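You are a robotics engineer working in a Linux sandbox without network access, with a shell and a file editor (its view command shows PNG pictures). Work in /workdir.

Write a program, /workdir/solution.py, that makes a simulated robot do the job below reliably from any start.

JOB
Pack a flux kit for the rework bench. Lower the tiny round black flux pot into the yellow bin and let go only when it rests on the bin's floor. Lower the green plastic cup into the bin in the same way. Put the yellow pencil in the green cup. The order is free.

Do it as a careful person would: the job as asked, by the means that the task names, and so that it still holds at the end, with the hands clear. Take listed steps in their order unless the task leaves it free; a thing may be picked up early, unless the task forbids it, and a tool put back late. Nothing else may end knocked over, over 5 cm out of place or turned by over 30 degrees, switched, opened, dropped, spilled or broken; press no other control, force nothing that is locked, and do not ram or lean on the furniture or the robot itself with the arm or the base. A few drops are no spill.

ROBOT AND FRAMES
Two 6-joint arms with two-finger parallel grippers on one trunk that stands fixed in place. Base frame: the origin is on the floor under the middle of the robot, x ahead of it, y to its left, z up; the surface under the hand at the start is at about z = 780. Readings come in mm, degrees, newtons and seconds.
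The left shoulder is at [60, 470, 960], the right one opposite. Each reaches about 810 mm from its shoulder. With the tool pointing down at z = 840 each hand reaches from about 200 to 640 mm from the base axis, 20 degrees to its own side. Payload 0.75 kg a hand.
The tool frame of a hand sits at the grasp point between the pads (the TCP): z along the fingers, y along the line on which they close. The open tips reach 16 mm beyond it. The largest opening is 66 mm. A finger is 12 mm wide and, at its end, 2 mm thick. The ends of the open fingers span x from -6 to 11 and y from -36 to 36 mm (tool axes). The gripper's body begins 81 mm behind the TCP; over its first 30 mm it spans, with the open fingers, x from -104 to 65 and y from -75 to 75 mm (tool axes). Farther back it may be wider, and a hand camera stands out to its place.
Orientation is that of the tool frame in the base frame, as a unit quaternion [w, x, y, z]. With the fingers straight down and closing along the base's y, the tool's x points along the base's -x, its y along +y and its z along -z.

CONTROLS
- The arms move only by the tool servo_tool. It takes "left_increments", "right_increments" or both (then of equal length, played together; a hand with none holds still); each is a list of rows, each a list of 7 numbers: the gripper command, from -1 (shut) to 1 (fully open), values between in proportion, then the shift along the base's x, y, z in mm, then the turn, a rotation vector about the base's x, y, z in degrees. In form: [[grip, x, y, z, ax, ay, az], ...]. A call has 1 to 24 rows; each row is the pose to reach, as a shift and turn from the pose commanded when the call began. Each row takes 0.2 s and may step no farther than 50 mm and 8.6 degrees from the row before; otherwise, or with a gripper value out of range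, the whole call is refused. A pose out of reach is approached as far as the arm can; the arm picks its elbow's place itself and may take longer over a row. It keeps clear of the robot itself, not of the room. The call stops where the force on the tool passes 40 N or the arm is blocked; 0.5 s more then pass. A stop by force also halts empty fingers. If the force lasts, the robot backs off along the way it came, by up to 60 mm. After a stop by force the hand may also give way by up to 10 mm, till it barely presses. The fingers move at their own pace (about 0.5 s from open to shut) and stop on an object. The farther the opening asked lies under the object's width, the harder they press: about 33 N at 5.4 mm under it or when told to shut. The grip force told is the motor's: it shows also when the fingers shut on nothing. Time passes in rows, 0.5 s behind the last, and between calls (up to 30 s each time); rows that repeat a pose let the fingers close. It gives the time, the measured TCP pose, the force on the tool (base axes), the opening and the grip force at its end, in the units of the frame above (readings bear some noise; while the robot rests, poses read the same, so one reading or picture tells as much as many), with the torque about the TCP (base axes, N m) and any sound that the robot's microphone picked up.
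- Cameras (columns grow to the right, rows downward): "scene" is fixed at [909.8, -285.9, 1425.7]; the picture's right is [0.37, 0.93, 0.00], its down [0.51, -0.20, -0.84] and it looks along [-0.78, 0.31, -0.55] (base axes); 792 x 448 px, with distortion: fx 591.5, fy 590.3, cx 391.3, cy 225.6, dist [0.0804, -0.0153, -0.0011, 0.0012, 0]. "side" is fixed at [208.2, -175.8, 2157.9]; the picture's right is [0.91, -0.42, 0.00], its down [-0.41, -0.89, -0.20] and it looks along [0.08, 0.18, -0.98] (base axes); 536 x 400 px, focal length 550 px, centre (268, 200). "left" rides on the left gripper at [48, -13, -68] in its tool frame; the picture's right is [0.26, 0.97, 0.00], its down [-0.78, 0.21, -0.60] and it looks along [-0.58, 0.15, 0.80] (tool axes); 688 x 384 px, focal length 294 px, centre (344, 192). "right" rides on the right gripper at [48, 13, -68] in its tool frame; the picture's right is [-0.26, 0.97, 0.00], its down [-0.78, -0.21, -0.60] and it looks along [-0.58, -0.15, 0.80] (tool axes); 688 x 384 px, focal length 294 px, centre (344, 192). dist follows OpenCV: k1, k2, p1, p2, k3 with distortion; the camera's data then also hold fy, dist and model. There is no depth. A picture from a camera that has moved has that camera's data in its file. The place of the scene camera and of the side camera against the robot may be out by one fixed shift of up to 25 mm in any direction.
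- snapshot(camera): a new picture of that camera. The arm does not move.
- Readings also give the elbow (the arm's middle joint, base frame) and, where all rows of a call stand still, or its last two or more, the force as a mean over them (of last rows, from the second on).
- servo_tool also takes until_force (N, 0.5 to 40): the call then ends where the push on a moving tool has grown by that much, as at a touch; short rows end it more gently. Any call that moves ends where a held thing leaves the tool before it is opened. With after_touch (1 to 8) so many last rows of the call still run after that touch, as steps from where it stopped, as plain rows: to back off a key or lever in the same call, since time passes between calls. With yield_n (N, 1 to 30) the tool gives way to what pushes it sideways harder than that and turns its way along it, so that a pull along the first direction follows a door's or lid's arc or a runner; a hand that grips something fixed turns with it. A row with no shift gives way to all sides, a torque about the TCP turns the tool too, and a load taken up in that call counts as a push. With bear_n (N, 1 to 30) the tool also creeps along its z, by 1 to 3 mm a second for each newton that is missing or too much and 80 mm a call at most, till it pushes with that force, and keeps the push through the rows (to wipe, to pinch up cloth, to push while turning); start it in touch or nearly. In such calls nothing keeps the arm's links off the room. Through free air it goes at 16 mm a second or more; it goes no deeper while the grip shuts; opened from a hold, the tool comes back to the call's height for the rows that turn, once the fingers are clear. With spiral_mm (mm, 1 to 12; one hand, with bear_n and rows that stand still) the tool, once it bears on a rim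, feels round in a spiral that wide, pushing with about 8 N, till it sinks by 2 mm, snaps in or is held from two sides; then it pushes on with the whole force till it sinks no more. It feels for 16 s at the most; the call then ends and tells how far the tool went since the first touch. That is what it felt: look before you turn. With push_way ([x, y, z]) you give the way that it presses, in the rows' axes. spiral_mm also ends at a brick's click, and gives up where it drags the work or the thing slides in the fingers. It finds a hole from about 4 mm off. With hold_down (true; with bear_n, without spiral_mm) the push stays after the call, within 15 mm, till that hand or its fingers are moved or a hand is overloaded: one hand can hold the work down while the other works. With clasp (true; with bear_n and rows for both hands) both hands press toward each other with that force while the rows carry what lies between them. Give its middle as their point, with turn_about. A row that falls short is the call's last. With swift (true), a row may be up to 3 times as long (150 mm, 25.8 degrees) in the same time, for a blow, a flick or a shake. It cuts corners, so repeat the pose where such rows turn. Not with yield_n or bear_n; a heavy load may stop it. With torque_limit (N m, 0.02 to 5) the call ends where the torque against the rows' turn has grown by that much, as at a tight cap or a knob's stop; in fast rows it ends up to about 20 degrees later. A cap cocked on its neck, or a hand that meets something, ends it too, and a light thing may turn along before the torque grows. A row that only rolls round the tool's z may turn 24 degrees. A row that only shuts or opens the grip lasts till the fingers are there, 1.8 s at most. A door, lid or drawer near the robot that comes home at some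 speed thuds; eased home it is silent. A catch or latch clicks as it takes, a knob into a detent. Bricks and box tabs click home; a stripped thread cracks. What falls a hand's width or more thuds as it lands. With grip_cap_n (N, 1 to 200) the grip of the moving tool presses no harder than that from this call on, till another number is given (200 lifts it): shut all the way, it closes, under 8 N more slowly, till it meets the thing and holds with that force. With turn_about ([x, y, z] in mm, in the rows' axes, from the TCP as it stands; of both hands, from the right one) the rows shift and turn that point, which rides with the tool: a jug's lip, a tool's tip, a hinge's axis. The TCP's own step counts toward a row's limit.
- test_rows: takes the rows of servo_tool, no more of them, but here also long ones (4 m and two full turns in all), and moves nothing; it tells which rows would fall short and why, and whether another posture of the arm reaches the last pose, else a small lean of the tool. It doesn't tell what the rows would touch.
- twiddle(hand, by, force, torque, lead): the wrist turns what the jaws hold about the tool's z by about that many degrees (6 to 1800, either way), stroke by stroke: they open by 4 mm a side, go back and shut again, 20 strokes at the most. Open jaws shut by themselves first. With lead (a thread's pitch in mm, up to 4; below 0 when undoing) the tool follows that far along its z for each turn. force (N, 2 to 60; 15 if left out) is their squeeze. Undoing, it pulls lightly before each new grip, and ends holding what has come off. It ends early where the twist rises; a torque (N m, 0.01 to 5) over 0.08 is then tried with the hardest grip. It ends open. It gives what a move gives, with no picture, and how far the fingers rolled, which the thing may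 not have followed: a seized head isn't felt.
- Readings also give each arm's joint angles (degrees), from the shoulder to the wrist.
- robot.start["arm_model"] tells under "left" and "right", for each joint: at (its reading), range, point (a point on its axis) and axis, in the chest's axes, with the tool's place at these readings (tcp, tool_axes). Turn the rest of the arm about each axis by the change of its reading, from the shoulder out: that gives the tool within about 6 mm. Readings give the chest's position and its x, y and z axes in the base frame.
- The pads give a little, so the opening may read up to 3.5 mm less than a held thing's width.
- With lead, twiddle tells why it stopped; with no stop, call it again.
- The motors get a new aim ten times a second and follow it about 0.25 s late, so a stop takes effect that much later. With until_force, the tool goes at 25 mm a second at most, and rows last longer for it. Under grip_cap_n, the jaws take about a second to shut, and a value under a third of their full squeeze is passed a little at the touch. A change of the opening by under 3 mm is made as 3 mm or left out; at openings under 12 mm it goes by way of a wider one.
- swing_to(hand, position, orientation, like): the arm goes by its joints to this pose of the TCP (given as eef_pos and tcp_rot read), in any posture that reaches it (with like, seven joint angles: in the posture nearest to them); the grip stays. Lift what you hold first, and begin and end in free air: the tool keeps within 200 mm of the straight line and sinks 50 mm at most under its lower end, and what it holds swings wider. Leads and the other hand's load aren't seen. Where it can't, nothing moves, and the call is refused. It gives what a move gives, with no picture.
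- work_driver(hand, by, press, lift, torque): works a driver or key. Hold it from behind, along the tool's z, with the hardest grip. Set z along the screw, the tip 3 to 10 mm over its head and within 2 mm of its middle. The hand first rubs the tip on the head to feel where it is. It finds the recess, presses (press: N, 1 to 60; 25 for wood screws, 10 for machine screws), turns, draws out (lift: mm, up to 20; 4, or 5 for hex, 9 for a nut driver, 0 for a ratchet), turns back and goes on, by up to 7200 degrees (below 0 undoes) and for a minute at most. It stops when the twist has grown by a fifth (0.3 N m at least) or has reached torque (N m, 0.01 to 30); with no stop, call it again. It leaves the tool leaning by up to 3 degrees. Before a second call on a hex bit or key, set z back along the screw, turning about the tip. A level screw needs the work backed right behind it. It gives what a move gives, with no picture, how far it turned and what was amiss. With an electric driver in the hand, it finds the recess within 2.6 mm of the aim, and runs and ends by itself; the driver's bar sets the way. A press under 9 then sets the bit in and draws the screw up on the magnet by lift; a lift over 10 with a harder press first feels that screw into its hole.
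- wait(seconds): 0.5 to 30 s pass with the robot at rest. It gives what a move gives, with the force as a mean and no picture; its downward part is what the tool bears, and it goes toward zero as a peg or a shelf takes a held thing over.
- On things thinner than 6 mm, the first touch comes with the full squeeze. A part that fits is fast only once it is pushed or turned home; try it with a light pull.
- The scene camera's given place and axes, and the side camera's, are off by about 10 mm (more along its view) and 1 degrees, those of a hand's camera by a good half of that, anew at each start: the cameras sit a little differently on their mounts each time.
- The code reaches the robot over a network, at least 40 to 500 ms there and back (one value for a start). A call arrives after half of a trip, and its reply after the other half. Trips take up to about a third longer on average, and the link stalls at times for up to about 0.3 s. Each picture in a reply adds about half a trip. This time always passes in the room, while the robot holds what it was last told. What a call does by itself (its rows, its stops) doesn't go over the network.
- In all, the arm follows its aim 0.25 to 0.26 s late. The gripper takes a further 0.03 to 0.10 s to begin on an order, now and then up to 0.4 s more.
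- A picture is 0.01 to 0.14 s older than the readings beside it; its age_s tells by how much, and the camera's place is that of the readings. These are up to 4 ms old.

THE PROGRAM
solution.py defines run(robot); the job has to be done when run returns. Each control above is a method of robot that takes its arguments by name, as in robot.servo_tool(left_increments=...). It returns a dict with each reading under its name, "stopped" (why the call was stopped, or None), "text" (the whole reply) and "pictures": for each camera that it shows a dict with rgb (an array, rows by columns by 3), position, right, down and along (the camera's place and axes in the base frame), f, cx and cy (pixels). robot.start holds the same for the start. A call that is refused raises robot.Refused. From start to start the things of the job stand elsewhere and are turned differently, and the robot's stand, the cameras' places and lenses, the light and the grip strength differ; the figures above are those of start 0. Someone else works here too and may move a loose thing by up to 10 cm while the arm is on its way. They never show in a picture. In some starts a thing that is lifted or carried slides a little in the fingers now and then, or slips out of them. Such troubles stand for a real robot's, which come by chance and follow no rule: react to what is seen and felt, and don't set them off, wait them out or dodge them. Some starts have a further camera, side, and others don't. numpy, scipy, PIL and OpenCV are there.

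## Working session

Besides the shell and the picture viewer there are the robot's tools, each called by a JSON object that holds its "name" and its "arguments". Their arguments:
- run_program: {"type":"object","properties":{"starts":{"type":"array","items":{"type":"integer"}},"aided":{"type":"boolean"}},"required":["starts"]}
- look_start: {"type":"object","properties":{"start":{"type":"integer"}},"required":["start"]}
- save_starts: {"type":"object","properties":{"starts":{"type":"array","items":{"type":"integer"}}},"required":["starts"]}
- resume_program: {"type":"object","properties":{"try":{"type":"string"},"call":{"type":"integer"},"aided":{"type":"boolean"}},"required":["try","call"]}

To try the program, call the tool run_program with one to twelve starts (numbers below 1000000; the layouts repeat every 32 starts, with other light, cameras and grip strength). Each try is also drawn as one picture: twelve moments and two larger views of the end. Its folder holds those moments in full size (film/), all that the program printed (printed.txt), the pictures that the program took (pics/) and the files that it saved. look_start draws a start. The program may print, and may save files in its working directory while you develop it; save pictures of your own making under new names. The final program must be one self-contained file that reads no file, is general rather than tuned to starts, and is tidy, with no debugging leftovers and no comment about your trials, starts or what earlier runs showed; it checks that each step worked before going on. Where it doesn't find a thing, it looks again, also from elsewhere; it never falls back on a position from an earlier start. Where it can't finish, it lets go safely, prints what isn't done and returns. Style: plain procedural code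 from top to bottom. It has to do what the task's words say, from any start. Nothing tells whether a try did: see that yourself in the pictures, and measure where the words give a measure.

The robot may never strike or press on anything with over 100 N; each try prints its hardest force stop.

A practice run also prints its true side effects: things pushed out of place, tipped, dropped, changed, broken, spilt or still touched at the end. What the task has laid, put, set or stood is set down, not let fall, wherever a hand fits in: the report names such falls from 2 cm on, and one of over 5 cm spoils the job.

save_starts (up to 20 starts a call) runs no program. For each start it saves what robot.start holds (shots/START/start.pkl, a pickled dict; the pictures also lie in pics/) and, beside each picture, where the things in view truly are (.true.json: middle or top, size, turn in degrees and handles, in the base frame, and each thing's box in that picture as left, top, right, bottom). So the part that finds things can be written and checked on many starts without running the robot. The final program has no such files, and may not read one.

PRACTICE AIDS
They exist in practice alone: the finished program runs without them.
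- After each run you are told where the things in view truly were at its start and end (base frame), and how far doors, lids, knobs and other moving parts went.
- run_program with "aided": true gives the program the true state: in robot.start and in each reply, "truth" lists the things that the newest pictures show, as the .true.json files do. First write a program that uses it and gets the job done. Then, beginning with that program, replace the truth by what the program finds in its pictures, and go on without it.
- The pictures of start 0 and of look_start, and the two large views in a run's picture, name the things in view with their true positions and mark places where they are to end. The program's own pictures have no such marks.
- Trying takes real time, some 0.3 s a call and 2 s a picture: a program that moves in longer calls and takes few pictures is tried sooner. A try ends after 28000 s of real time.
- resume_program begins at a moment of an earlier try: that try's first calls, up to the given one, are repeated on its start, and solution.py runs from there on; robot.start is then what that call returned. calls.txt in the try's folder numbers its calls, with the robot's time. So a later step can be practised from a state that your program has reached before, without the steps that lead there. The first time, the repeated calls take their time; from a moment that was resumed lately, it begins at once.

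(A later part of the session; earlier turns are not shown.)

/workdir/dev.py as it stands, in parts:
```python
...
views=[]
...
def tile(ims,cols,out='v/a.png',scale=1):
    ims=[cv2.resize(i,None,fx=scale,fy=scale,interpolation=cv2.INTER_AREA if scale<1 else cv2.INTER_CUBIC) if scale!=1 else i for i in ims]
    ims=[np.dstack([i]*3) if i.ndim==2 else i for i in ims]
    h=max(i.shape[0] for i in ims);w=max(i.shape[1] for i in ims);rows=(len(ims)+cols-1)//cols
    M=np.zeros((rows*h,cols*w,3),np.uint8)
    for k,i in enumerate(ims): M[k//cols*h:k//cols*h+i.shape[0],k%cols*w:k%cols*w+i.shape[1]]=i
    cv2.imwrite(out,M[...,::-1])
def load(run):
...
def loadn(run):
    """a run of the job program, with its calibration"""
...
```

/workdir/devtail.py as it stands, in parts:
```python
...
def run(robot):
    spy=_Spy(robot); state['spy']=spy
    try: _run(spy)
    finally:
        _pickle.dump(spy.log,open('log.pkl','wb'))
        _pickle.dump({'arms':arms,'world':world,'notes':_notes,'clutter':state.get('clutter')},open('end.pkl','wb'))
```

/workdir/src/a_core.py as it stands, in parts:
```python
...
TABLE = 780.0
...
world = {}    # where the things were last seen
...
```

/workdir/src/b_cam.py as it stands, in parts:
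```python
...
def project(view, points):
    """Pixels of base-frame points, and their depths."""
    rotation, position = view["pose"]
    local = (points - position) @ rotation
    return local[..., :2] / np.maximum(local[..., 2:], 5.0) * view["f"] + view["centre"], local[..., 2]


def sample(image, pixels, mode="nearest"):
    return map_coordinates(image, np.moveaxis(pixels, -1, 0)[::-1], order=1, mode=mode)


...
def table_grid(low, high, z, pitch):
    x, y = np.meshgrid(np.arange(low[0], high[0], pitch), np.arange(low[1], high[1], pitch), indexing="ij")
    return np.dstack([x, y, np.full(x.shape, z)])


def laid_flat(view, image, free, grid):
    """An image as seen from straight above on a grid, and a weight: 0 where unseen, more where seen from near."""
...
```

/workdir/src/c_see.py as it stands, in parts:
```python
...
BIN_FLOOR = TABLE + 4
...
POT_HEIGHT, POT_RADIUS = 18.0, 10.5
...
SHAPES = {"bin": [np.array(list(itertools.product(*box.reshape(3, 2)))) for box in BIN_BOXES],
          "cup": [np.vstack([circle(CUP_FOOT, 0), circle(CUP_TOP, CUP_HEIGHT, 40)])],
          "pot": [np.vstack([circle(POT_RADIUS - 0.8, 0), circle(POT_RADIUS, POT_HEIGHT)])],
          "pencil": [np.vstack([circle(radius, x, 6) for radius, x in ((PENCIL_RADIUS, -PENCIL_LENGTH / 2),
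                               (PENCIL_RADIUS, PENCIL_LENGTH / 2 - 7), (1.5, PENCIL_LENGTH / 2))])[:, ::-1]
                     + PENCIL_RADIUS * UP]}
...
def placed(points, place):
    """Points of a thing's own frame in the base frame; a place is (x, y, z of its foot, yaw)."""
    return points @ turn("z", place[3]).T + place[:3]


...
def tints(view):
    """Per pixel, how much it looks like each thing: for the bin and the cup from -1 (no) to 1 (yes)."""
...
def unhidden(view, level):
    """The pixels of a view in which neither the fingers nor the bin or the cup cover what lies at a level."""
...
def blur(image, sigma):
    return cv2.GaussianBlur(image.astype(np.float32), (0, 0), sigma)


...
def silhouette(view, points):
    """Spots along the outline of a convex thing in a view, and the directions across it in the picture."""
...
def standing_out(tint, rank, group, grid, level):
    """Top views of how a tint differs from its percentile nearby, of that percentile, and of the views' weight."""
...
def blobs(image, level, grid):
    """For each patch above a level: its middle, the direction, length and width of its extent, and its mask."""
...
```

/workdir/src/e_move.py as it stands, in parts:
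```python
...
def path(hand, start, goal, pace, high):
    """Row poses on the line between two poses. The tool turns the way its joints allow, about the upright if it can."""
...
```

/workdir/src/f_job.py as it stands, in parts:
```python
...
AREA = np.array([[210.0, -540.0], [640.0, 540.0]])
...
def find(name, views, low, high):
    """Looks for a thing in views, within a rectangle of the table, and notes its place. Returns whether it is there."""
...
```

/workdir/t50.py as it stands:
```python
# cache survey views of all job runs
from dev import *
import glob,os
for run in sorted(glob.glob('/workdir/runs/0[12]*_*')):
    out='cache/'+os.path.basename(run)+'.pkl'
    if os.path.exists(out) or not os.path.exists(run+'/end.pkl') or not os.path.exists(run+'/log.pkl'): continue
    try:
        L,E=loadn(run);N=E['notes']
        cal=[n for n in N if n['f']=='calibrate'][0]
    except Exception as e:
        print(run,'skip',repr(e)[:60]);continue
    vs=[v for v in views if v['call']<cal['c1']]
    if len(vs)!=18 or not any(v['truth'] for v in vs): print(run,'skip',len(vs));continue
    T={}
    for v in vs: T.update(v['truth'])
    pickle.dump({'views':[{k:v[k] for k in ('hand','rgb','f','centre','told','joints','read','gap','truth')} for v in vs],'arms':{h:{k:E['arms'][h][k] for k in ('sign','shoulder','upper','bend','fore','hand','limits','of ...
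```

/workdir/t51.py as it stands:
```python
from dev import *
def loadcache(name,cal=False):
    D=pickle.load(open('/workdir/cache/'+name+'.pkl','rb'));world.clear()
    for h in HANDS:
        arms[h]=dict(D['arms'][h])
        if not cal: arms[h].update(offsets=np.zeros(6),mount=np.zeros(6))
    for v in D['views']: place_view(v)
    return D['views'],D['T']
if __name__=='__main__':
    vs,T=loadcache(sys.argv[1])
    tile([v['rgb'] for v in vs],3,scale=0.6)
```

{"name": "run_program", "arguments": {"starts": [23,55,20,26], "aided": true}}

```text
start 23: the program ran to its end; ended at 704 s after 390 calls; force stops 0; side effects: none; picture: runs/025_start23/film.png
truly, at the start (base frame, mm): flux pot middle [564.0, -353.0, 789.0], turned -35.0 degrees; parts bin middle [422.0, -139.0, 843.0], turned -137.0 degrees; plastic cup middle [511.0, 145.0, 833.0], turned -143.0 degrees; pencil middle [354.0, 231.0, 784.0], turned 61.0 degrees; glue box middle [420.0, -418.0, 789.0], turned -90.0 degrees
truly, at the end (base frame, mm): flux pot middle [564.0, -353.0, 789.0], turned -35.0 degrees; parts bin middle [422.0, -139.0, 843.0], turned -137.0 degrees; plastic cup middle [449.0, -172.0, 837.0], turned -170.0 degrees; pencil middle [449.0, -173.0, 824.0], turned 84.0 degrees; glue box middle [420.0, -418.0, 789.0], turned -90.0 degrees
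truly, parts that move: top gift box lid turns from 0 (shut) to 150 (open) degrees: -0 at the start, -0 to -0 on the way, -0 at the end; middle gift box lid turns from 0 (shut) to 150 (open) degrees: -0 at the start, -0 to -0 on the way, -0 at the end; test jig power switch slides from 0 (shut) to 12 (open) mm: 0 at the start, 0 to 0 on the way, 0 at the end; test jig flash button slides from 0 (shut) to 2 (open) mm: -0 at the start, -0 to -0 on the way, -0 at the end; test jig test button slides from 0 (shut) to 2 (open) mm: -0 at the start, -0 to -0 on the way, -0 at the end; test jig erase button slides from 0 (shut) to 2 (open) mm: -0 at the start, -0 to -0 on the way, -0 at the end; test jig clamp turns from 0 (shut) to 100 (open) degrees: -0 at the start, -0 to -0 on the way, -0 at the end; first part of the stud strap turns from -40 (shut) to 40 (open) degrees: -0.3 at the start, -0.3 to -0.3 on the way, -0.3 at the end
Not done: the flux pot is not seen lowered into the bin

start 55: the program ran to its end; ended at 594 s after 390 calls; force stops 0; side effects: none; picture: runs/025_start55/film.png
truly, at the start (base frame, mm): flux pot middle [564.0, -353.0, 789.0], turned -35.0 degrees; parts bin middle [422.0, -139.0, 843.0], turned -137.0 degrees; plastic cup middle [511.0, 145.0, 833.0], turned -143.0 degrees; pencil middle [354.0, 231.0, 784.0], turned 61.0 degrees
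truly, at the end (base frame, mm): flux pot middle [564.0, -353.0, 789.0], turned -35.0 degrees; parts bin middle [422.0, -139.0, 843.0], turned -137.0 degrees; plastic cup middle [443.0, -162.0, 837.0], turned -142.0 degrees; pencil middle [442.0, -163.0, 824.0], turned 99.0 degrees; glue box middle [420.0, -418.0, 789.0], turned -90.0 degrees
truly, parts that move: top gift box lid turns from 0 (shut) to 150 (open) degrees: -0 at the start, -0 to -0 on the way, -0 at the end; middle gift box lid turns from 0 (shut) to 150 (open) degrees: -0 at the start, -0 to -0 on the way, -0 at the end; test jig erase button slides from 0 (shut) to 2 (open) mm: -0 at the start, -0 to -0 on the way, -0 at the end; test jig power switch slides from 0 (shut) to 12 (open) mm: 0 at the start, 0 to 0 on the way, 0 at the end; test jig test button slides from 0 (shut) to 2 (open) mm: -0 at the start, -0 to -0 on the way, -0 at the end; test jig flash button slides from 0 (shut) to 2 (open) mm: -0 at the start, -0 to -0 on the way, -0 at the end; test jig clamp turns from 0 (shut) to 100 (open) degrees: -0 at the start, -0 to -0 on the way, -0 at the end; first part of the stud strap turns from -40 (shut) to 40 (open) degrees: -0.3 at the start, -0.3 to -0.3 on the way, -0.3 at the end
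Not done: the flux pot is not seen lowered into the bin

start 20: the program ran to its end; ended at 499 s after 342 calls; force stops 0; side effects: none; picture: runs/025_start20/film.png
truly, at the start (base frame, mm): flux pot middle [488.0, -291.0, 789.0], turned 169.0 degrees; parts bin middle [419.0, -73.0, 843.0], turned 81.0 degrees; plastic cup middle [516.0, 209.0, 833.0], turned 109.0 degrees; pencil middle [523.0, 277.0, 784.0], turned -172.0 degrees; glue box middle [420.0, -368.0, 789.0], turned -90.0 degrees
truly, at the end (base frame, mm): flux pot middle [412.0, -119.0, 793.0], turned -24.0 degrees; parts bin middle [419.0, -73.0, 843.0], turned 81.0 degrees; plastic cup middle [469.0, -79.0, 837.0], turned 148.0 degrees; pencil middle [466.0, -76.0, 824.0], turned -124.0 degrees; glue box middle [420.0, -368.0, 789.0], turned -90.0 degrees
truly, parts that move: top gift box lid turns from 0 (shut) to 150 (open) degrees: -0 at the start, -0 to -0 on the way, -0 at the end; middle gift box lid turns from 0 (shut) to 150 (open) degrees: -0 at the start, -0 to -0 on the way, -0 at the end; test jig power switch slides from 0 (shut) to 12 (open) mm: 0 at the start, 0 to 0 on the way, 0 at the end; test jig erase button slides from 0 (shut) to 2 (open) mm: -0 at the start, -0 to -0 on the way, -0 at the end; test jig test button slides from 0 (shut) to 2 (open) mm: -0 at the start, -0 to -0 on the way, -0 at the end; test jig flash button slides from 0 (shut) to 2 (open) mm: -0 at the start, -0 to -0 on the way, -0 at the end; test jig clamp turns from 0 (shut) to 100 (open) degrees: -0 at the start, -0 to -0 on the way, -0 at the end; first part of the stud strap turns from -40 (shut) to 40 (open) degrees: -0.3 at the start, -0.3 to -0.3 on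 the way, -0.3 at the end
The flux kit is packed.

start 26: the program ran to its end; ended at 409 s after 266 calls; force stops 0; side effects: none; picture: runs/025_start26/film.png
truly, at the start (base frame, mm): flux pot middle [372.0, -380.0, 789.0], turned -169.0 degrees; parts bin middle [400.0, -64.0, 843.0], turned 176.0 degrees; plastic cup middle [262.0, 64.0, 833.0], turned 101.0 degrees; pencil middle [444.0, 247.0, 784.0], turned 136.0 degrees; build list middle [560.0, -7.0, 780.0], its own corners [[518.0, 105.0, 780.0], [489.0, -103.0, 780.0], [603.0, -119.0, 780.0], [632.0, 89.0, 780.0]], 100% lying open; glue box middle [320.0, -418.0, 789.0], turned -90.0 degrees
truly, at the end (base frame, mm): flux pot middle [446.0, -73.0, 793.0], turned 61.0 degrees; parts bin middle [400.0, -64.0, 843.0], turned 176.0 degrees; plastic cup middle [389.0, -42.0, 837.0], turned 118.0 degrees; pencil middle [402.0, -38.0, 830.0], turned 12.0 degrees; glue box middle [320.0, -418.0, 789.0], turned -90.0 degrees; test jig power switch middle [545.0, 391.0, 827.0], slid to 0.0 (shut 0.0, open 12.0); circuit board middle [535.0, -455.0, 790.0], turned -55.0 degrees; open watch head middle [535.0, -455.0, 789.0], turned -90.0 degrees; case back middle [530.0, -520.0, 785.0], turned -90.0 degrees; circuit board middle [540.0, -400.0, 790.0], turned -90.0 degrees; open watch head middle [540.0, -400.0, 789.0], turned -90.0 degrees; smudged case back middle [530.0, -568.0, 785.0], turned -90.0 degrees; test jig flash button middle [584.0, 429.0, 821.0], slid to -0.0 (shut 0.0, open 2.0); test jig test button middle [584.0, 385.0, 821.0], slid to -0.0 (shut 0.0, open 2.0)
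truly, parts that move: test jig power switch slides from 0 (shut) to 12 (open) mm: 0 at the start, 0 to 0 on the way, 0 at the end; test jig flash button slides from 0 (shut) to 2 (open) mm: -0 at the start, -0 to -0 on the way, -0 at the end; test jig test button slides from 0 (shut) to 2 (open) mm: -0 at the start, -0 to -0 on the way, -0 at the end; test jig erase button slides from 0 (shut) to 2 (open) mm: -0 at the start, -0 to -0 on the way, -0 at the end; top gift box lid turns from 0 (shut) to 150 (open) degrees: -0 at the start, -0 to -0 on the way, -0 at the end; middle gift box lid turns from 0 (shut) to 150 (open) degrees: -0 at the start, -0 to -0 on the way, -0 at the end; bottom gift box lid turns from 0 (shut) to 150 (open) degrees: -0 at the start, -0 to -0 on the way, -0 at the end; first part of the holed strap turns from -40 (shut) to 40 (open) degrees: 0.3 at the start, 0.3 to 0.3 on the way, 0.3 at the end
The flux kit is packed.
```

```bash
cd /workdir && python ev.py '025_*' && python t50.py && cat > t65.py <<'EOF'
from t51 import *
name=sys.argv[1]
vs,T=loadcache(name,True)
for k in ('bin','cup'): find(k,vs,*AREA)
c=np.array(T['flux pot']['centre'])
low,high=c[:2]-90,c[:2]+90
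grid=table_grid(low,high,TABLE+POT_HEIGHT/2,1.0)
ims=[]
for v in vs:
    flat,w=laid_flat(v,v['rgb'],unhidden(v,TABLE),grid)
    if w[90,90]>0: ims.append((flat*(w>0)[...,None]).astype(np.uint8)); print(v['hand'],w[90,90].round(2))
warm,around,weights=standing_out('ground',70,vs,grid,TABLE)
light=standing_out('light',50,vs,grid,TABLE)[0]
spot=np.clip(-warm/np.maximum(around,0.25),-1,1)
g=lambda a,lo,hi:(np.clip((a-lo)/(hi-lo),0,1)*255).astype(np.uint8)
ims+=[g(spot,-1,1),g(blur(spot,1)>0.4,0,1),g(around,0,1),g(light,-1,1)]
tile(ims,4,scale=1.8)
for middle,_,length,width,mask in blobs(blur(spot,1.0),0.4,grid):
    distance=np.linalg.norm(grid[...,:2]-middle,axis=-1);ring=(distance>19)&(distance<26)&(weights>0.05)
    print(middle,length,width,ring.sum(),light[mask].mean(),spot[distance<8].mean(),np.percentile(abs(spot[ring]),65) if ring.any() else 0,around[ring].mean())
EOF
python t65.py 025_start23
```

```text
025_start20
025_start23
  57 FAIL pack ['pot', 'fn'] 
  57 FAIL search ['pot'] 
  57 FAIL locate ['pot'] 
  327 FAIL pack ['pot', 'fn'] 
  327 FAIL search ['pot'] 
  327 FAIL locate ['pot'] 
025_start26
025_start55
  57 FAIL pack ['pot', 'fn'] 
  57 FAIL search ['pot'] 
  57 FAIL locate ['pot'] 
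  327 FAIL pack ['pot', 'fn'] 
  327 FAIL search ['pot'] 
  327 FAIL locate ['pot'] 
right 0.27
right 0.5
right 0.35
right 0.28
[ 588.12 -389.65] 105.69874724093881 91.24304332753843 989 -0.132536643455245 0.3258674069075974 0.03184637083622692 0.7185071708862862
[ 629.01 -316.14] 49.03281675878765 11.365905751395342 972 -0.10308284595513934 0.577790159629913 0.21910422728298057 0.8201486363477072
[ 630.67 -428.95] 39.86100969989441 21.979445408861288 664 -0.5489584324365704 0.8512729377479622 0.14956019192209832 0.6932873352782069
[ 632.07 -387.25] 48.38497318919301 38.42194219367009 895 -0.5100315245083719 0.5399038286498063 0.23274693263510396 0.6962261306302264
```

View /workdir/v/a.png

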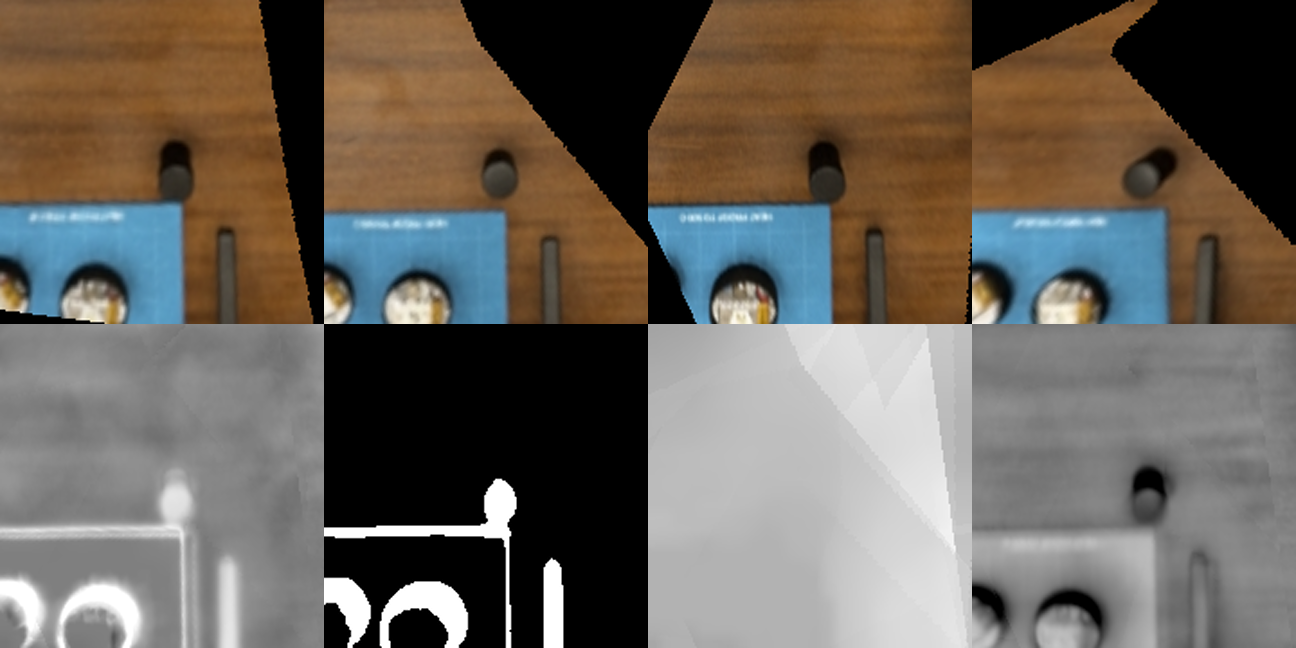

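```bash
cd /workdir && cat > t66.py <<'EOF'
# pot candidates with / without opening over cached surveys; saves the maps
from t51 import *
import os
from multiprocessing import Pool
os.makedirs('cache2',exist_ok=True)
def job(f):
    name=os.path.basename(f)[:-4];out='cache2/'+name+'.pkl'
    if os.path.exists(out): return
    vs,T=loadcache(name,True)
    for k in ('bin','cup'): find(k,vs,*AREA)
    grid=table_grid(*AREA,TABLE+POT_HEIGHT/2,1.0)
    warm,around,weights=standing_out('ground',70,vs,grid,TABLE)
    light=standing_out('light',50,vs,grid,TABLE)[0]
    pickle.dump({k:np.array(v,np.float16) for k,v in dict(warm=warm,around=around,weights=weights,light=light).items()}|{'T':T},open(out,'wb'))
with Pool(2) as p: p.map(job,sorted(glob.glob('cache/*.pkl')),1)
EOF
ls cache | wc -l; time python t66.py
```

```text
85
Still running in the background as job /tmp/bash_jobs.1000/fadb19ade4a3 (pid 9897).
```

```bash
cd /workdir && cat > t67.py <<'EOF'
from t51 import *
import os
grid=table_grid(*AREA,TABLE+POT_HEIGHT/2,1.0)
def cands(D,k):
    warm,around,weights,light=(D[x].astype(np.float32) for x in('warm','around','weights','light'))
    spot=np.clip(-warm/np.maximum(around,0.25),-1,1);im=blur(spot,1.0)
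    if k: im=cv2.morphologyEx(im,cv2.MORPH_OPEN,cv2.getStructuringElement(cv2.MORPH_ELLIPSE,(k,k)))
    out=[]
    for middle,_,length,width,mask in blobs(im,0.4,grid):
        distance=np.linalg.norm(grid[...,:2]-middle,axis=-1);ring=(distance>19)&(distance<26)&(weights>0.05)
        if 16<width<27 and length<32 and ring.sum()>450 and light[mask].mean()<0.05:
            out.append((spot[distance<8].mean()-np.percentile(abs(spot[ring]),65)-0.01*(length-width)-3*max(0.4-around[ring].mean(),0),middle,length,width))
    return out
for f in sorted(glob.glob('cache2/*.pkl')):
    D=pickle.load(open(f,'rb'));s=os.path.basename(f)[:-4].ljust(13)
    if 'flux pot' not in D['T']: print(s,'no truth');continue
    c=np.array(D['T']['flux pot']['centre'][:2])
    for k in (0,9,13):
        C=cands(D,k);t=[x for x in C if np.linalg.norm(x[1]-c)<20];o=sorted([x for x in C if np.linalg.norm(x[1]-c)>=20],key=lambda x:-x[0])
        s+=' | '+(f'{t[0][0]:.2f} {t[0][2]:.0f}x{t[0][3]:.0f}' if t else 'NONE      ')+(f' F{o[0][0]:.2f}@{o[0][1].astype(int).tolist()}' if o and o[0][0]>0.2 else '')
    print(s)
EOF
python t67.py
```

```text
010_start0    | 0.60 21x19 | 0.60 21x19 | 0.60 21x19
010_start10   | 0.73 25x21 | 0.73 25x21 | 0.72 25x21
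010_start12   | 0.53 22x19 | 0.53 22x19 F0.22@[629, 486] | 0.54 22x18
010_start5    | 0.56 20x19 | 0.56 20x19 | 0.56 20x19
011_start1    | 0.43 26x19 | 0.44 25x19 | 0.47 22x19
011_start11   | 0.68 23x21 | 0.67 23x21 | 0.67 23x21
011_start13   | 0.59 26x21 | 0.59 26x20 | 0.59 25x20
011_start14   | 0.82 23x21 | 0.82 23x21 | 0.82 23x21
011_start15   | 0.62 22x19 | 0.62 22x19 | 0.61 22x19
011_start2    | 0.75 23x21 | 0.75 22x21 | 0.75 22x21
011_start3    | 0.71 22x20 | 0.71 22x20 | 0.72 21x20
011_start4    | 0.66 22x20 | 0.66 22x19 | 0.66 21x19
011_start6    | 0.58 23x20 | 0.59 22x19 | 0.59 21x20 F0.44@[628, 33]
011_start7    | 0.68 22x21 | 0.68 22x20 | 0.67 21x19
011_start8    | 0.51 19x17 | 0.51 19x16 | 0.52 19x17
011_start9    | 0.67 23x21 | 0.67 23x21 | 0.66 22x20
012_start16   | 0.58 20x18 | 0.58 19x18 | 0.58 19x18
012_start17   | 0.61 24x21 | 0.62 23x21 | 0.62 23x21
012_start18   | 0.71 26x20 | 0.71 26x20 | 0.71 26x20
012_start19   | 0.69 22x21 | 0.68 22x20 | 0.69 22x20
012_start32   | 0.61 21x19 | 0.61 20x19 | 0.62 20x19
012_start33   | 0.52 24x20 | 0.52 23x20 | 0.53 23x20 F0.20@[629, 485]
012_start34   | 0.62 21x20 | 0.62 21x19 | 0.62 21x19
012_start35   | 0.69 22x20 | 0.69 22x20 | 0.69 22x20
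012_start36   | 0.68 22x21 | 0.68 22x20 | 0.68 22x20
012_start37   | 0.67 23x22 | 0.68 23x22 | 0.68 22x22
012_start38   | 0.59 25x20 | 0.59 25x20 | 0.59 24x20
012_start39   | 0.76 24x22 | 0.77 24x22 | 0.77 24x22 F0.28@[232, -48]
018_start17   | 0.62 23x21 | 0.62 23x20 | 0.63 23x20
018_start32   | 0.60 21x19 | 0.61 20x19 | 0.62 20x19
018_start42   | 0.60 26x20 | 0.60 26x20 | 0.61 25x19
019_start49   | 0.57 22x20 | 0.58 21x20 | 0.57 21x19
019_start64   | 0.68 21x21 | 0.67 21x21 | 0.67 22x21
020_start40   | 0.55 19x17 | 0.55 19x17 | 0.55 19x17
020_start41   | 0.68 24x20 | 0.68 23x20 | 0.69 22x19
020_start42   | 0.69 22x21 | 0.69 22x21 | 0.69 22x21
020_start43   | 0.74 23x21 | 0.74 23x21 | 0.74 23x21
020_start44   | 0.65 23x19 | 0.65 23x19 | 0.65 22x19
020_start45   | 0.58 25x20 | 0.58 25x20 F0.23@[236, 90] | 0.57 25x20
020_start46   | 0.85 25x23 | 0.86 24x23 | 0.86 25x23
020_start47   | 0.69 22x20 | 0.70 21x20 | 0.69 21x19
020_start48   | 0.65 20x19 | 0.64 20x18 | 0.65 19x18 F0.63@[580, -339]
020_start49   | 0.57 21x20 | 0.57 21x19 | 0.57 21x19
020_start50   | 0.60 24x19 | 0.60 24x19 | 0.60 24x18
020_start51   | 0.52 24x22 | 0.49 24x18 | 0.50 23x17
021_start64   | NONE       F0.63@[321, -243] | NONE       F0.64@[321, -244] | NONE       F0.63@[321, -244]
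021_start65   | 0.45 23x20 | 0.45 23x19 | 0.45 23x19
021_start66   | 0.70 22x20 | 0.69 23x19 | 0.70 21x19
021_start67   | 0.62 22x19 | 0.62 22x19 | 0.62 21x18 F0.67@[578, -434]
021_start68   | 0.63 20x19 | 0.63 19x18 | 0.63 19x18
021_start69   | 0.65 23x20 | 0.65 23x20 | 0.66 22x20
021_start70   | 0.68 23x21 | 0.68 23x20 | 0.67 23x20 F0.68@[526, -486]
021_start71   | 0.61 22x19 | 0.61 22x19 | 0.61 21x19
021_start72   | 0.68 21x20 | 0.68 21x20 | 0.67 21x19
021_start73   | 0.78 24x20 | 0.78 24x20 | 0.79 23x20
021_start74   | 0.77 24x22 | 0.76 24x21 | 0.77 23x21
021_start82   | 0.32 22x17 | NONE       | NONE      
022_start100  | 0.70 23x21 F0.26@[216, -77] | 0.70 23x21 F0.26@[215, -75] | 0.71 22x20 F0.27@[215, -76]
022_start75   | 0.62 25x21 | 0.61 25x21 | 0.63 24x21
022_start76   | 0.73 22x20 | 0.74 21x20 | 0.73 22x20
022_start77   | 0.57 24x20 | 0.57 24x20 | 0.57 24x20
022_start78   | 0.59 22x19 | 0.59 21x19 | 0.59 21x19
022_start79   | 0.64 23x19 | 0.64 23x19 | 0.64 23x19
022_start80   | 0.67 20x19 | 0.66 20x19 | 0.66 20x19
022_start81   | 0.62 22x20 | 0.62 22x20 | 0.62 22x20
022_start83   | 0.78 23x21 | 0.78 23x21 | 0.77 23x21 F0.70@[567, -446]
022_start96   | 0.63 22x21 | 0.63 22x21 | 0.63 21x20
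022_start97   | 0.57 23x21 | 0.58 23x21 | 0.58 23x21
022_start98   | 0.73 22x21 | 0.73 21x20 | 0.73 21x21
023_start100  | 0.70 23x21 | 0.70 23x21 F0.25@[216, -77] | 0.70 22x20 F0.26@[215, -76]
023_start101  | 0.69 23x21 | 0.70 22x21 | 0.69 22x20
023_start102  | 0.61 23x20 | 0.61 23x20 | 0.61 22x20
023_start103  | 0.63 22x20 | 0.63 22x20 | 0.62 22x19
023_start104  | 0.68 21x19 | 0.68 21x19 | 0.69 20x19
023_start105  | 0.59 23x20 | 0.59 23x19 | 0.59 23x19
023_start106  | 0.76 25x21 | 0.76 25x21 | 0.76 25x21
023_start107  | 0.60 21x20 | 0.60 21x20 F0.49@[622, -456] | 0.59 22x19 F0.47@[628, -454]
023_start69   | 0.65 23x21 | 0.65 23x21 | 0.65 22x20
023_start79   | 0.64 23x19 | 0.64 23x19 | 0.64 23x19
023_start97   | 0.56 24x20 | 0.56 23x21 | 0.56 23x20
023_start99   | 0.66 23x20 | 0.66 22x21 | 0.66 22x20
025_start20   | 0.62 22x19 | 0.62 22x19 | 0.61 22x18
025_start23   | NONE       | NONE       | 0.58 24x18
025_start26   | 0.69 23x20 | 0.68 23x20 | 0.69 23x20
025_start55   | NONE       | NONE       | 0.62 27x20
```

```bash
cd /workdir && cat > t68.py <<'EOF'
from t51 import *
import os
from multiprocessing import Pool
grid=table_grid(*AREA,TABLE+POT_HEIGHT/2,1.0)
def cands(D,k):
    warm,around,weights,light=(D[x].astype(np.float32) for x in('warm','around','weights','light'))
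    spot=np.clip(-warm/np.maximum(around,0.25),-1,1);im=blur(spot,1.0)
    if k: im=cv2.morphologyEx(im,cv2.MORPH_OPEN,cv2.getStructuringElement(cv2.MORPH_ELLIPSE,(k,k)))
    out=[]
    for middle,_,length,width,mask in blobs(im,0.38,grid):
        distance=np.linalg.norm(grid[...,:2]-middle,axis=-1);ring=(distance>19)&(distance<26)&(weights>0.05)
        if 14<width<28 and length<36 and ring.sum()>450 and light[mask].mean()<0.05:
            out.append((spot[distance<8].mean()-np.percentile(abs(spot[ring]),65)-0.01*(length-width)-3*max(0.4-around[ring].mean(),0),middle,length,width))
    return out
def sil(vs,place):
    shifts=np.array(list(itertools.product(*[range(-5,6)]*2,[0])),float);tot=[];ws=[]
    for v in vs:
        pts=placed(SHAPES['pot'][0],place)
        px,d=project(v,pts)
        if (d<50).any(): continue
        fr=sample(unhidden(v,TABLE).astype(np.float32),px,'constant')
        if fr.min()<0.9: continue
        spots,across=silhouette(v,pts);pixels=project(v,spots+shifts[:,None])[0]
        out=np.sign(((project(v,spots)[0]-px.mean(0))*across).sum(-1))[:,None]*across
        t=tints(v)
        light,warm=(sample(im,pixels+1.5*out)-sample(im,pixels-1.5*out) for im in (t['light'],t['warm']))
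        tot.append(np.tanh(np.hypot(light,2*warm)/0.4));ws.append(1)
    if not tot: return 0,0,0
    m=np.mean([t.mean(-1) for t in tot],0);q=np.mean([np.percentile(t,20,axis=-1) for t in tot],0)
    return m.max(),q.max(),len(tot)
def job(f):
    name=os.path.basename(f)[:-4]
    D=pickle.load(open(f,'rb'));s=name.ljust(13)
    c=np.array(D['T']['flux pot']['centre'][:2])
    vs,T=loadcache(name,True)
    for k,key in (('bin','parts bin'),('cup','plastic cup')):
        if key in T: world[k]=np.r_[T[key]['centre'][:2],TABLE,T[key]['yaw']]
    C=cands(D,11)
    R=[(np.linalg.norm(x[1]-c)<20,x[0],*sil(vs,np.r_[x[1],TABLE,0]),x[1]) for x in C if x[0]>0.1]
    for r in sorted(R,key=lambda r:(-r[0],-r[2]))[:3]: s+=f" | {'T' if r[0] else 'F'} {r[1]:.2f} e{r[2]:.2f} q{r[3]:.2f} n{r[4]}"+('' if r[0] else str(r[5].astype(int).tolist()))
    return s
with Pool(2) as p:
    for s in p.imap(job,sorted(glob.glob('cache2/*.pkl'))): print(s)
EOF
time python t68.py
```

```text
multiprocessing.pool.RemoteTraceback: 
"""
Traceback (most recent call last):
  File "/workdir/t68.py", line 40, in job
    for r in sorted(R,key=lambda r:(-r[0],-r[2]))[:3]: s+=f" | {'T' if r[0] else 'F'} {r[1]:.2f} e{r[2]:.2f} q{r[3]:.2f} n{r[4]}"+('' if r[0] else str(r[5].astype(int).tolist()))
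             ~~~~~~^^^^^^^^^^^^^^^^^^^^^^^^^^^^^^
  File "/workdir/t68.py", line 40, in <lambda>
    for r in sorted(R,key=lambda r:(-r[0],-r[2]))[:3]: s+=f" | {'T' if r[0] else 'F'} {r[1]:.2f} e{r[2]:.2f} q{r[3]:.2f} n{r[4]}"+('' if r[0] else str(r[5].astype(int).tolist()))
                                    ^^^^^
TypeError: The numpy boolean negative, the `-` operator, is not supported, use the `~` operator or the logical_not function instead.
"""

The above exception was the direct cause of the following exception:

Traceback (most recent call last):
  File "/workdir/t68.py", line 43, in <module>
    for s in p.imap(job,sorted(glob.glob('cache2/*.pkl'))): print(s)
             ~~~~~~^^^^^^^^^^^^^^^^^^^^^^^^^^^^^^^^^^^^^^^
TypeError: The numpy boolean negative, the `-` operator, is not supported, use the `~` operator or the logical_not function instead.

real	0m1.901s
user	0m2.047s
sys	0m0.953s
```

```bash
cd /workdir && sed -i 's/(-r\[0\],-r\[2\])/(not r[0],-r[2])/' t68.py && time python t68.py
```

```text
010_start0    | T 0.59 e0.85 q0.78 n6
010_start10   | T 0.73 e0.91 q0.85 n4 | F 0.32 e0.49 q0.21 n4[535, -529]
010_start12   | T 0.53 e0.89 q0.83 n4 | F 0.21 e0.66 q0.44 n2[629, 486] | F 0.62 e0.64 q0.35 n3[580, -445]
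010_start5    | T 0.56 e0.87 q0.84 n3 | F 0.64 e0.62 q0.36 n3[505, -451]
011_start1    | T 0.44 e0.86 q0.76 n4 | F 0.62 e0.60 q0.34 n3[568, -446]
011_start11   | T 0.67 e0.94 q0.88 n3
011_start13   | T 0.58 e0.90 q0.86 n3 | F 0.69 e0.62 q0.29 n3[579, -439]
011_start14   | T 0.81 e0.92 q0.86 n6
011_start15   | T 0.62 e0.94 q0.91 n4
011_start2    | T 0.74 e0.93 q0.90 n5 | F 0.61 e0.61 q0.28 n4[576, -394]
011_start3    | T 0.71 e0.85 q0.77 n3
011_start4    | T 0.65 e0.91 q0.86 n6 | F 0.61 e0.60 q0.33 n3[612, -404]
011_start6    | T 0.59 e0.71 q0.58 n2
011_start7    | T 0.68 e0.97 q0.94 n4 | F 0.68 e0.63 q0.40 n3[575, -439]
011_start8    | T 0.51 e0.91 q0.87 n6 | F 0.63 e0.57 q0.25 n2[617, -392]
011_start9    | T 0.66 e0.82 q0.73 n5 | F 0.53 e0.64 q0.34 n7[571, -394]
012_start16   | T 0.58 e0.88 q0.80 n7
012_start17   | T 0.62 e0.91 q0.85 n8
012_start18   | T 0.71 e0.94 q0.90 n5
012_start19   | T 0.69 e0.91 q0.85 n5 | F 0.65 e0.62 q0.32 n4[567, -447]
012_start32   | T 0.61 e0.91 q0.85 n6
012_start33   | T 0.52 e0.90 q0.83 n4 | F 0.16 e0.67 q0.45 n2[629, 485]
012_start34   | T 0.62 e0.88 q0.80 n6 | F 0.44 e0.47 q0.12 n2[591, -520]
012_start35   | T 0.69 e0.91 q0.88 n3
012_start36   | T 0.68 e0.93 q0.90 n5
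012_start37   | T 0.68 e0.92 q0.87 n4 | F 0.60 e0.62 q0.38 n4[509, -450]
012_start38   | T 0.59 e0.83 q0.74 n2
012_start39   | T 0.77 e0.96 q0.93 n5 | F 0.31 e0.56 q0.24 n3[585, 494] | F 0.55 e0.53 q0.13 n1[594, -519]
018_start17   | T 0.63 e0.90 q0.82 n7 | F 0.55 e0.63 q0.38 n4[516, -395]
018_start32   | T 0.60 e0.90 q0.85 n6
018_start42   | T 0.62 e0.84 q0.73 n4
019_start49   | T 0.57 e0.92 q0.87 n8 | F 0.56 e0.62 q0.35 n7[519, -344]
019_start64   | T 0.66 e0.88 q0.81 n6 | F 0.55 e0.65 q0.31 n6[523, -343]
020_start40   | T 0.55 e0.91 q0.85 n5
020_start41   | T 0.68 e0.84 q0.76 n5 | F 0.69 e0.61 q0.31 n2[562, -444]
020_start42   | T 0.70 e0.89 q0.80 n4 | F 0.55 e0.67 q0.46 n4[523, -444]
020_start43   | T 0.74 e0.89 q0.80 n3 | F 0.55 e0.61 q0.24 n4[521, -389]
020_start44   | T 0.65 e0.88 q0.80 n4 | F 0.18 e0.63 q0.41 n3[626, 488] | F 0.11 e0.30 q0.15 n3[214, -216]
020_start45   | T 0.58 e0.89 q0.84 n4 | F 0.64 e0.61 q0.33 n3[578, -437] | F 0.22 e0.00 q0.00 n0[235, 89]
020_start46   | T 0.86 e0.95 q0.93 n6 | F 0.69 e0.67 q0.40 n3[576, -438] | F 0.65 e0.65 q0.30 n3[580, -386]
020_start47   | T 0.69 e0.90 q0.85 n4 | F 0.64 e0.58 q0.32 n3[567, -449]
020_start48   | T 0.65 e0.90 q0.84 n4
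020_start49   | T 0.56 e0.91 q0.85 n7 | F 0.57 e0.61 q0.31 n7[519, -344]
020_start50   | T 0.59 e0.90 q0.85 n5
020_start51   | T 0.51 e0.95 q0.92 n5
021_start64   | F 0.62 e0.84 q0.75 n6[321, -244] | F 0.48 e0.62 q0.29 n5[517, -314]
021_start65   | T 0.46 e0.94 q0.90 n4 | F 0.67 e0.69 q0.45 n3[567, -448]
021_start66   | T 0.69 e0.83 q0.75 n5
021_start67   | T 0.62 e0.86 q0.76 n4 | F 0.12 e0.33 q0.10 n1[224, -92]
021_start68   | T 0.62 e0.91 q0.87 n5 | F 0.65 e0.64 q0.34 n4[611, -405]
021_start69   | T 0.66 e0.91 q0.86 n4
021_start70   | T 0.68 e0.85 q0.77 n2 | F 0.63 e0.64 q0.32 n4[526, -487] | F 0.38 e0.62 q0.39 n5[629, 34]
021_start71   | T 0.62 e0.96 q0.94 n5 | F 0.11 e0.66 q0.47 n2[633, 485] | F 0.65 e0.60 q0.31 n4[575, -441]
021_start72   | T 0.69 e0.91 q0.87 n5 | F 0.19 e0.28 q0.08 n2[224, 50]
021_start73   | T 0.78 e0.87 q0.80 n5
021_start74   | T 0.77 e0.88 q0.79 n4
021_start82  
022_start100  | T 0.71 e0.93 q0.89 n5 | F 0.25 e0.39 q0.13 n2[216, -76]
022_start75   | T 0.63 e0.92 q0.88 n4 | F 0.59 e0.62 q0.43 n3[517, -440]
022_start76   | T 0.73 e0.92 q0.89 n2 | F 0.70 e0.67 q0.46 n3[582, -445] | F 0.11 e0.65 q0.40 n2[629, 487]
022_start77   | T 0.57 e0.87 q0.83 n3 | F 0.55 e0.60 q0.29 n5[582, -386] | F 0.18 e0.17 q0.06 n1[231, 90]
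022_start78   | T 0.60 e0.94 q0.92 n6 | F 0.63 e0.62 q0.38 n3[577, -439] | F 0.14 e0.00 q0.00 n0[223, 122]
022_start79   | T 0.64 e0.90 q0.84 n5
022_start80   | T 0.66 e0.93 q0.89 n7
022_start81   | T 0.62 e0.89 q0.81 n7
022_start83   | T 0.77 e0.93 q0.89 n5
022_start96   | T 0.64 e0.87 q0.81 n5
022_start97   | T 0.57 e0.95 q0.91 n4 | F 0.25 e0.10 q0.06 n1[224, -110]
022_start98   | T 0.73 e0.92 q0.89 n5 | F 0.10 e0.19 q0.07 n2[216, -107]
023_start100  | T 0.70 e0.93 q0.90 n5 | F 0.22 e0.47 q0.16 n1[217, -78]
023_start101  | T 0.69 e0.91 q0.88 n3 | F 0.38 e0.48 q0.18 n3[523, -530]
023_start102  | T 0.61 e0.85 q0.77 n2
023_start103  | T 0.63 e0.93 q0.90 n5 | F 0.10 e0.68 q0.41 n3[623, 492]
023_start104  | T 0.67 e0.92 q0.87 n5 | F 0.72 e0.59 q0.29 n3[620, -390] | F 0.65 e0.57 q0.34 n2[617, -442]
023_start105  | T 0.59 e0.82 q0.72 n5 | F 0.62 e0.58 q0.28 n2[565, -443]
023_start106  | T 0.76 e0.92 q0.88 n4 | F 0.53 e0.67 q0.34 n5[527, -395] | F 0.61 e0.62 q0.38 n4[523, -446]
023_start107  | T 0.60 e0.89 q0.80 n3 | F 0.50 e0.59 q0.30 n3[624, -455] | F 0.54 e0.47 q0.19 n3[633, -400]
023_start69   | T 0.66 e0.91 q0.86 n4
023_start79   | T 0.64 e0.90 q0.85 n5
023_start97   | T 0.57 e0.95 q0.91 n4 | F 0.24 e0.11 q0.07 n1[224, -109]
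023_start99   | T 0.66 e0.89 q0.82 n4
025_start20   | T 0.61 e0.93 q0.89 n5
025_start23   | T 0.46 e0.88 q0.78 n4
025_start26   | T 0.69 e0.93 q0.91 n4
025_start55   | T 0.58 e0.94 q0.89 n4 | F 0.68 e0.68 q0.35 n3[626, -433]
real	0m35.547s
user	0m55.902s
sys	0m11.903s
```

```bash
cd /workdir && cat > t69.py <<'EOF'
# candidate pots by peaks + silhouette, over all recorded find('pot') calls and single views
from dev import *
from multiprocessing import Pool
from scipy.ndimage import maximum_filter
def cands(group,low,high,level):
    grid = table_grid(low, high, level + POT_HEIGHT / 2, 1.0)
    warm, around, weights = standing_out('ground' if len(group)>2 else 'warm', 70, group, grid, level)
    light = standing_out("light", 50, group, grid, level)[0]
    if level == TABLE: spot = np.clip(-warm / np.maximum(around, 0.25), -1, 1)
    else: spot = np.clip(2 * np.minimum(-light, 0.9 - warm - around), 0, 1)
    core=blur(spot,4);dark=blur(light,4)
    peaks=(core==maximum_filter(core,15))&(core>0.3)&(dark<0.1)
    shifts=np.array(list(itertools.product(*[range(-6,7)]*2,[0])),float);out=[]
    frees=[unhidden(v,level).astype(np.float32) for v in group]
    for i,j in np.argwhere(peaks):
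        place=np.r_[grid[i,j,:2],level,0];Q=[];fr=[]
        for v,free in zip(group,frees):
            pts=placed(SHAPES['pot'][0],place)
            if (project(v,pts)[1]<50).any(): continue
            spots,across=silhouette(v,pts)
            seen=sample(free,project(v,spots)[0],'constant')>0.5
            if seen.mean()<0.6: continue
            pixels=project(v,spots[seen]+shifts[:,None])[0];a=across[seen];t=tints(v)
            l,w=(sample(im,pixels+1.5*a)-sample(im,pixels-1.5*a) for im in (t['light'],t['warm']))
            Q.append(np.percentile(np.tanh(np.hypot(l,2*w)/0.4),20,axis=-1));fr.append(seen.mean())
        if Q:
            q=np.mean(Q,0);p=place[:3]+shifts[q.argmax()]
            distance=np.linalg.norm(grid[...,:2]-p[:2],axis=-1);ring=(distance>19)&(distance<26)&(weights>0.05)
            out.append(dict(q=q.max(),p=p,n=len(Q),seen=max(fr),core=core[i,j],inner=spot[distance<8].mean(),low=np.percentile(spot[distance<8],20),dark=light[distance<8].mean(),around=around[i,j],ring=np.percentile(abs(spot[ring]),65) if ring.any() else 1,level=level))
    return out
def job(run):
    L,E=loadn(run);out=[];N=E['notes']
    for n in N:
        if n['f']!='find' or len(n['a'][1])>3: continue
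        vs=[views[int(a[4:])] for a in n['a'][1]]
        world.clear();world.update({k:v.copy() for k,v in n['world'].items()})
        T=[v['truth']['flux pot'] for v in vs if 'flux pot' in v['truth']]
        low,high=np.maximum(n['a'][2],AREA[0]),np.minimum(n['a'][3],AREA[1])
        t=time.process_time();C=cands(vs,low,high,BIN_FLOOR)+cands(vs,low,high,TABLE);t=time.process_time()-t
        out.append(dict(run=run.split('/')[-1],c0=n['c0'],name=n['a'][0],nv=len(vs),r=n['r'],T=T[-1] if T else None,C=C,cpu=t,w=n['world'].get('pot'),nums=n['a'][1]))
    # single survey views, round their middle
    n=[n for n in N if n['f']=='get_bearings'][0];world.clear();world.update(n['world'])
    for k,v in enumerate(views[:18]):
        R,p=v['pose'];ray=R@[0,-0.2,1];c=np.clip((p+ray*(TABLE-p[2])/ray[2])[:2],*AREA)
        low,high=np.maximum(c-140,AREA[0]),np.minimum(c+140,AREA[1])
        C=cands([v],low,high,BIN_FLOOR)+cands([v],low,high,TABLE)
        out.append(dict(run=run.split('/')[-1],c0=v['call'],name='survey',nv=1,r=None,T=v['truth'].get('flux pot'),C=C,cpu=0,w=world.get('pot'),nums=['view%d'%k]))
    return out
if __name__=='__main__':
    runs=[r for r in sorted(glob.glob('/workdir/runs/02[01235]_*'))]
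    with Pool(2) as p: R=sum(p.map(job,runs,1),[])
    pickle.dump(R,open('potc.pkl','wb'));print(len(R))
EOF
time python t69.py
```

```text
/workdir/t69.py:29: RuntimeWarning: Mean of empty slice.
  out.append(dict(q=q.max(),p=p,n=len(Q),seen=max(fr),core=core[i,j],inner=spot[distance<8].mean(),low=np.percentile(spot[distance<8],20),dark=light[distance<8].mean(),around=around[i,j],ring=np.percentile(abs(spot[ring]),65) if ring.any() else 1,level=level))
numpy/_core/_methods.py:144: RuntimeWarning: invalid value encountered in scalar divide
  ret = ret.dtype.type(ret / rcount)
multiprocessing.pool.RemoteTraceback: 
"""
Traceback (most recent call last):
  File "/workdir/t69.py", line 46, in job
    C=cands([v],low,high,BIN_FLOOR)+cands([v],low,high,TABLE)
                                    ~~~~~^^^^^^^^^^^^^^^^^^^^
  File "/workdir/t69.py", line 29, in cands
    out.append(dict(q=q.max(),p=p,n=len(Q),seen=max(fr),core=core[i,j],inner=spot[distance<8].mean(),low=np.percentile(spot[distance<8],20),dark=light[distance<8].mean(),around=around[i,j],ring=np.percentile(abs(spot[ring]),65) if ring.any() else 1,level=level))
                                                                                                         ~~~~~~~~~~~~~^^^^^^^^^^^^^^^^^^^^^
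IndexError: index -1 is out of bounds for axis 0 with size 0
"""

The above exception was the direct cause of the following exception:

Traceback (most recent call last):
  File "/workdir/t69.py", line 51, in <module>
    with Pool(2) as p: R=sum(p.map(job,runs,1),[])
                             ~~~~~^^^^^^^^^^^^
IndexError: index -1 is out of bounds for axis 0 with size 0

real	3m7.591s
user	5m42.983s
sys	0m20.918s
```

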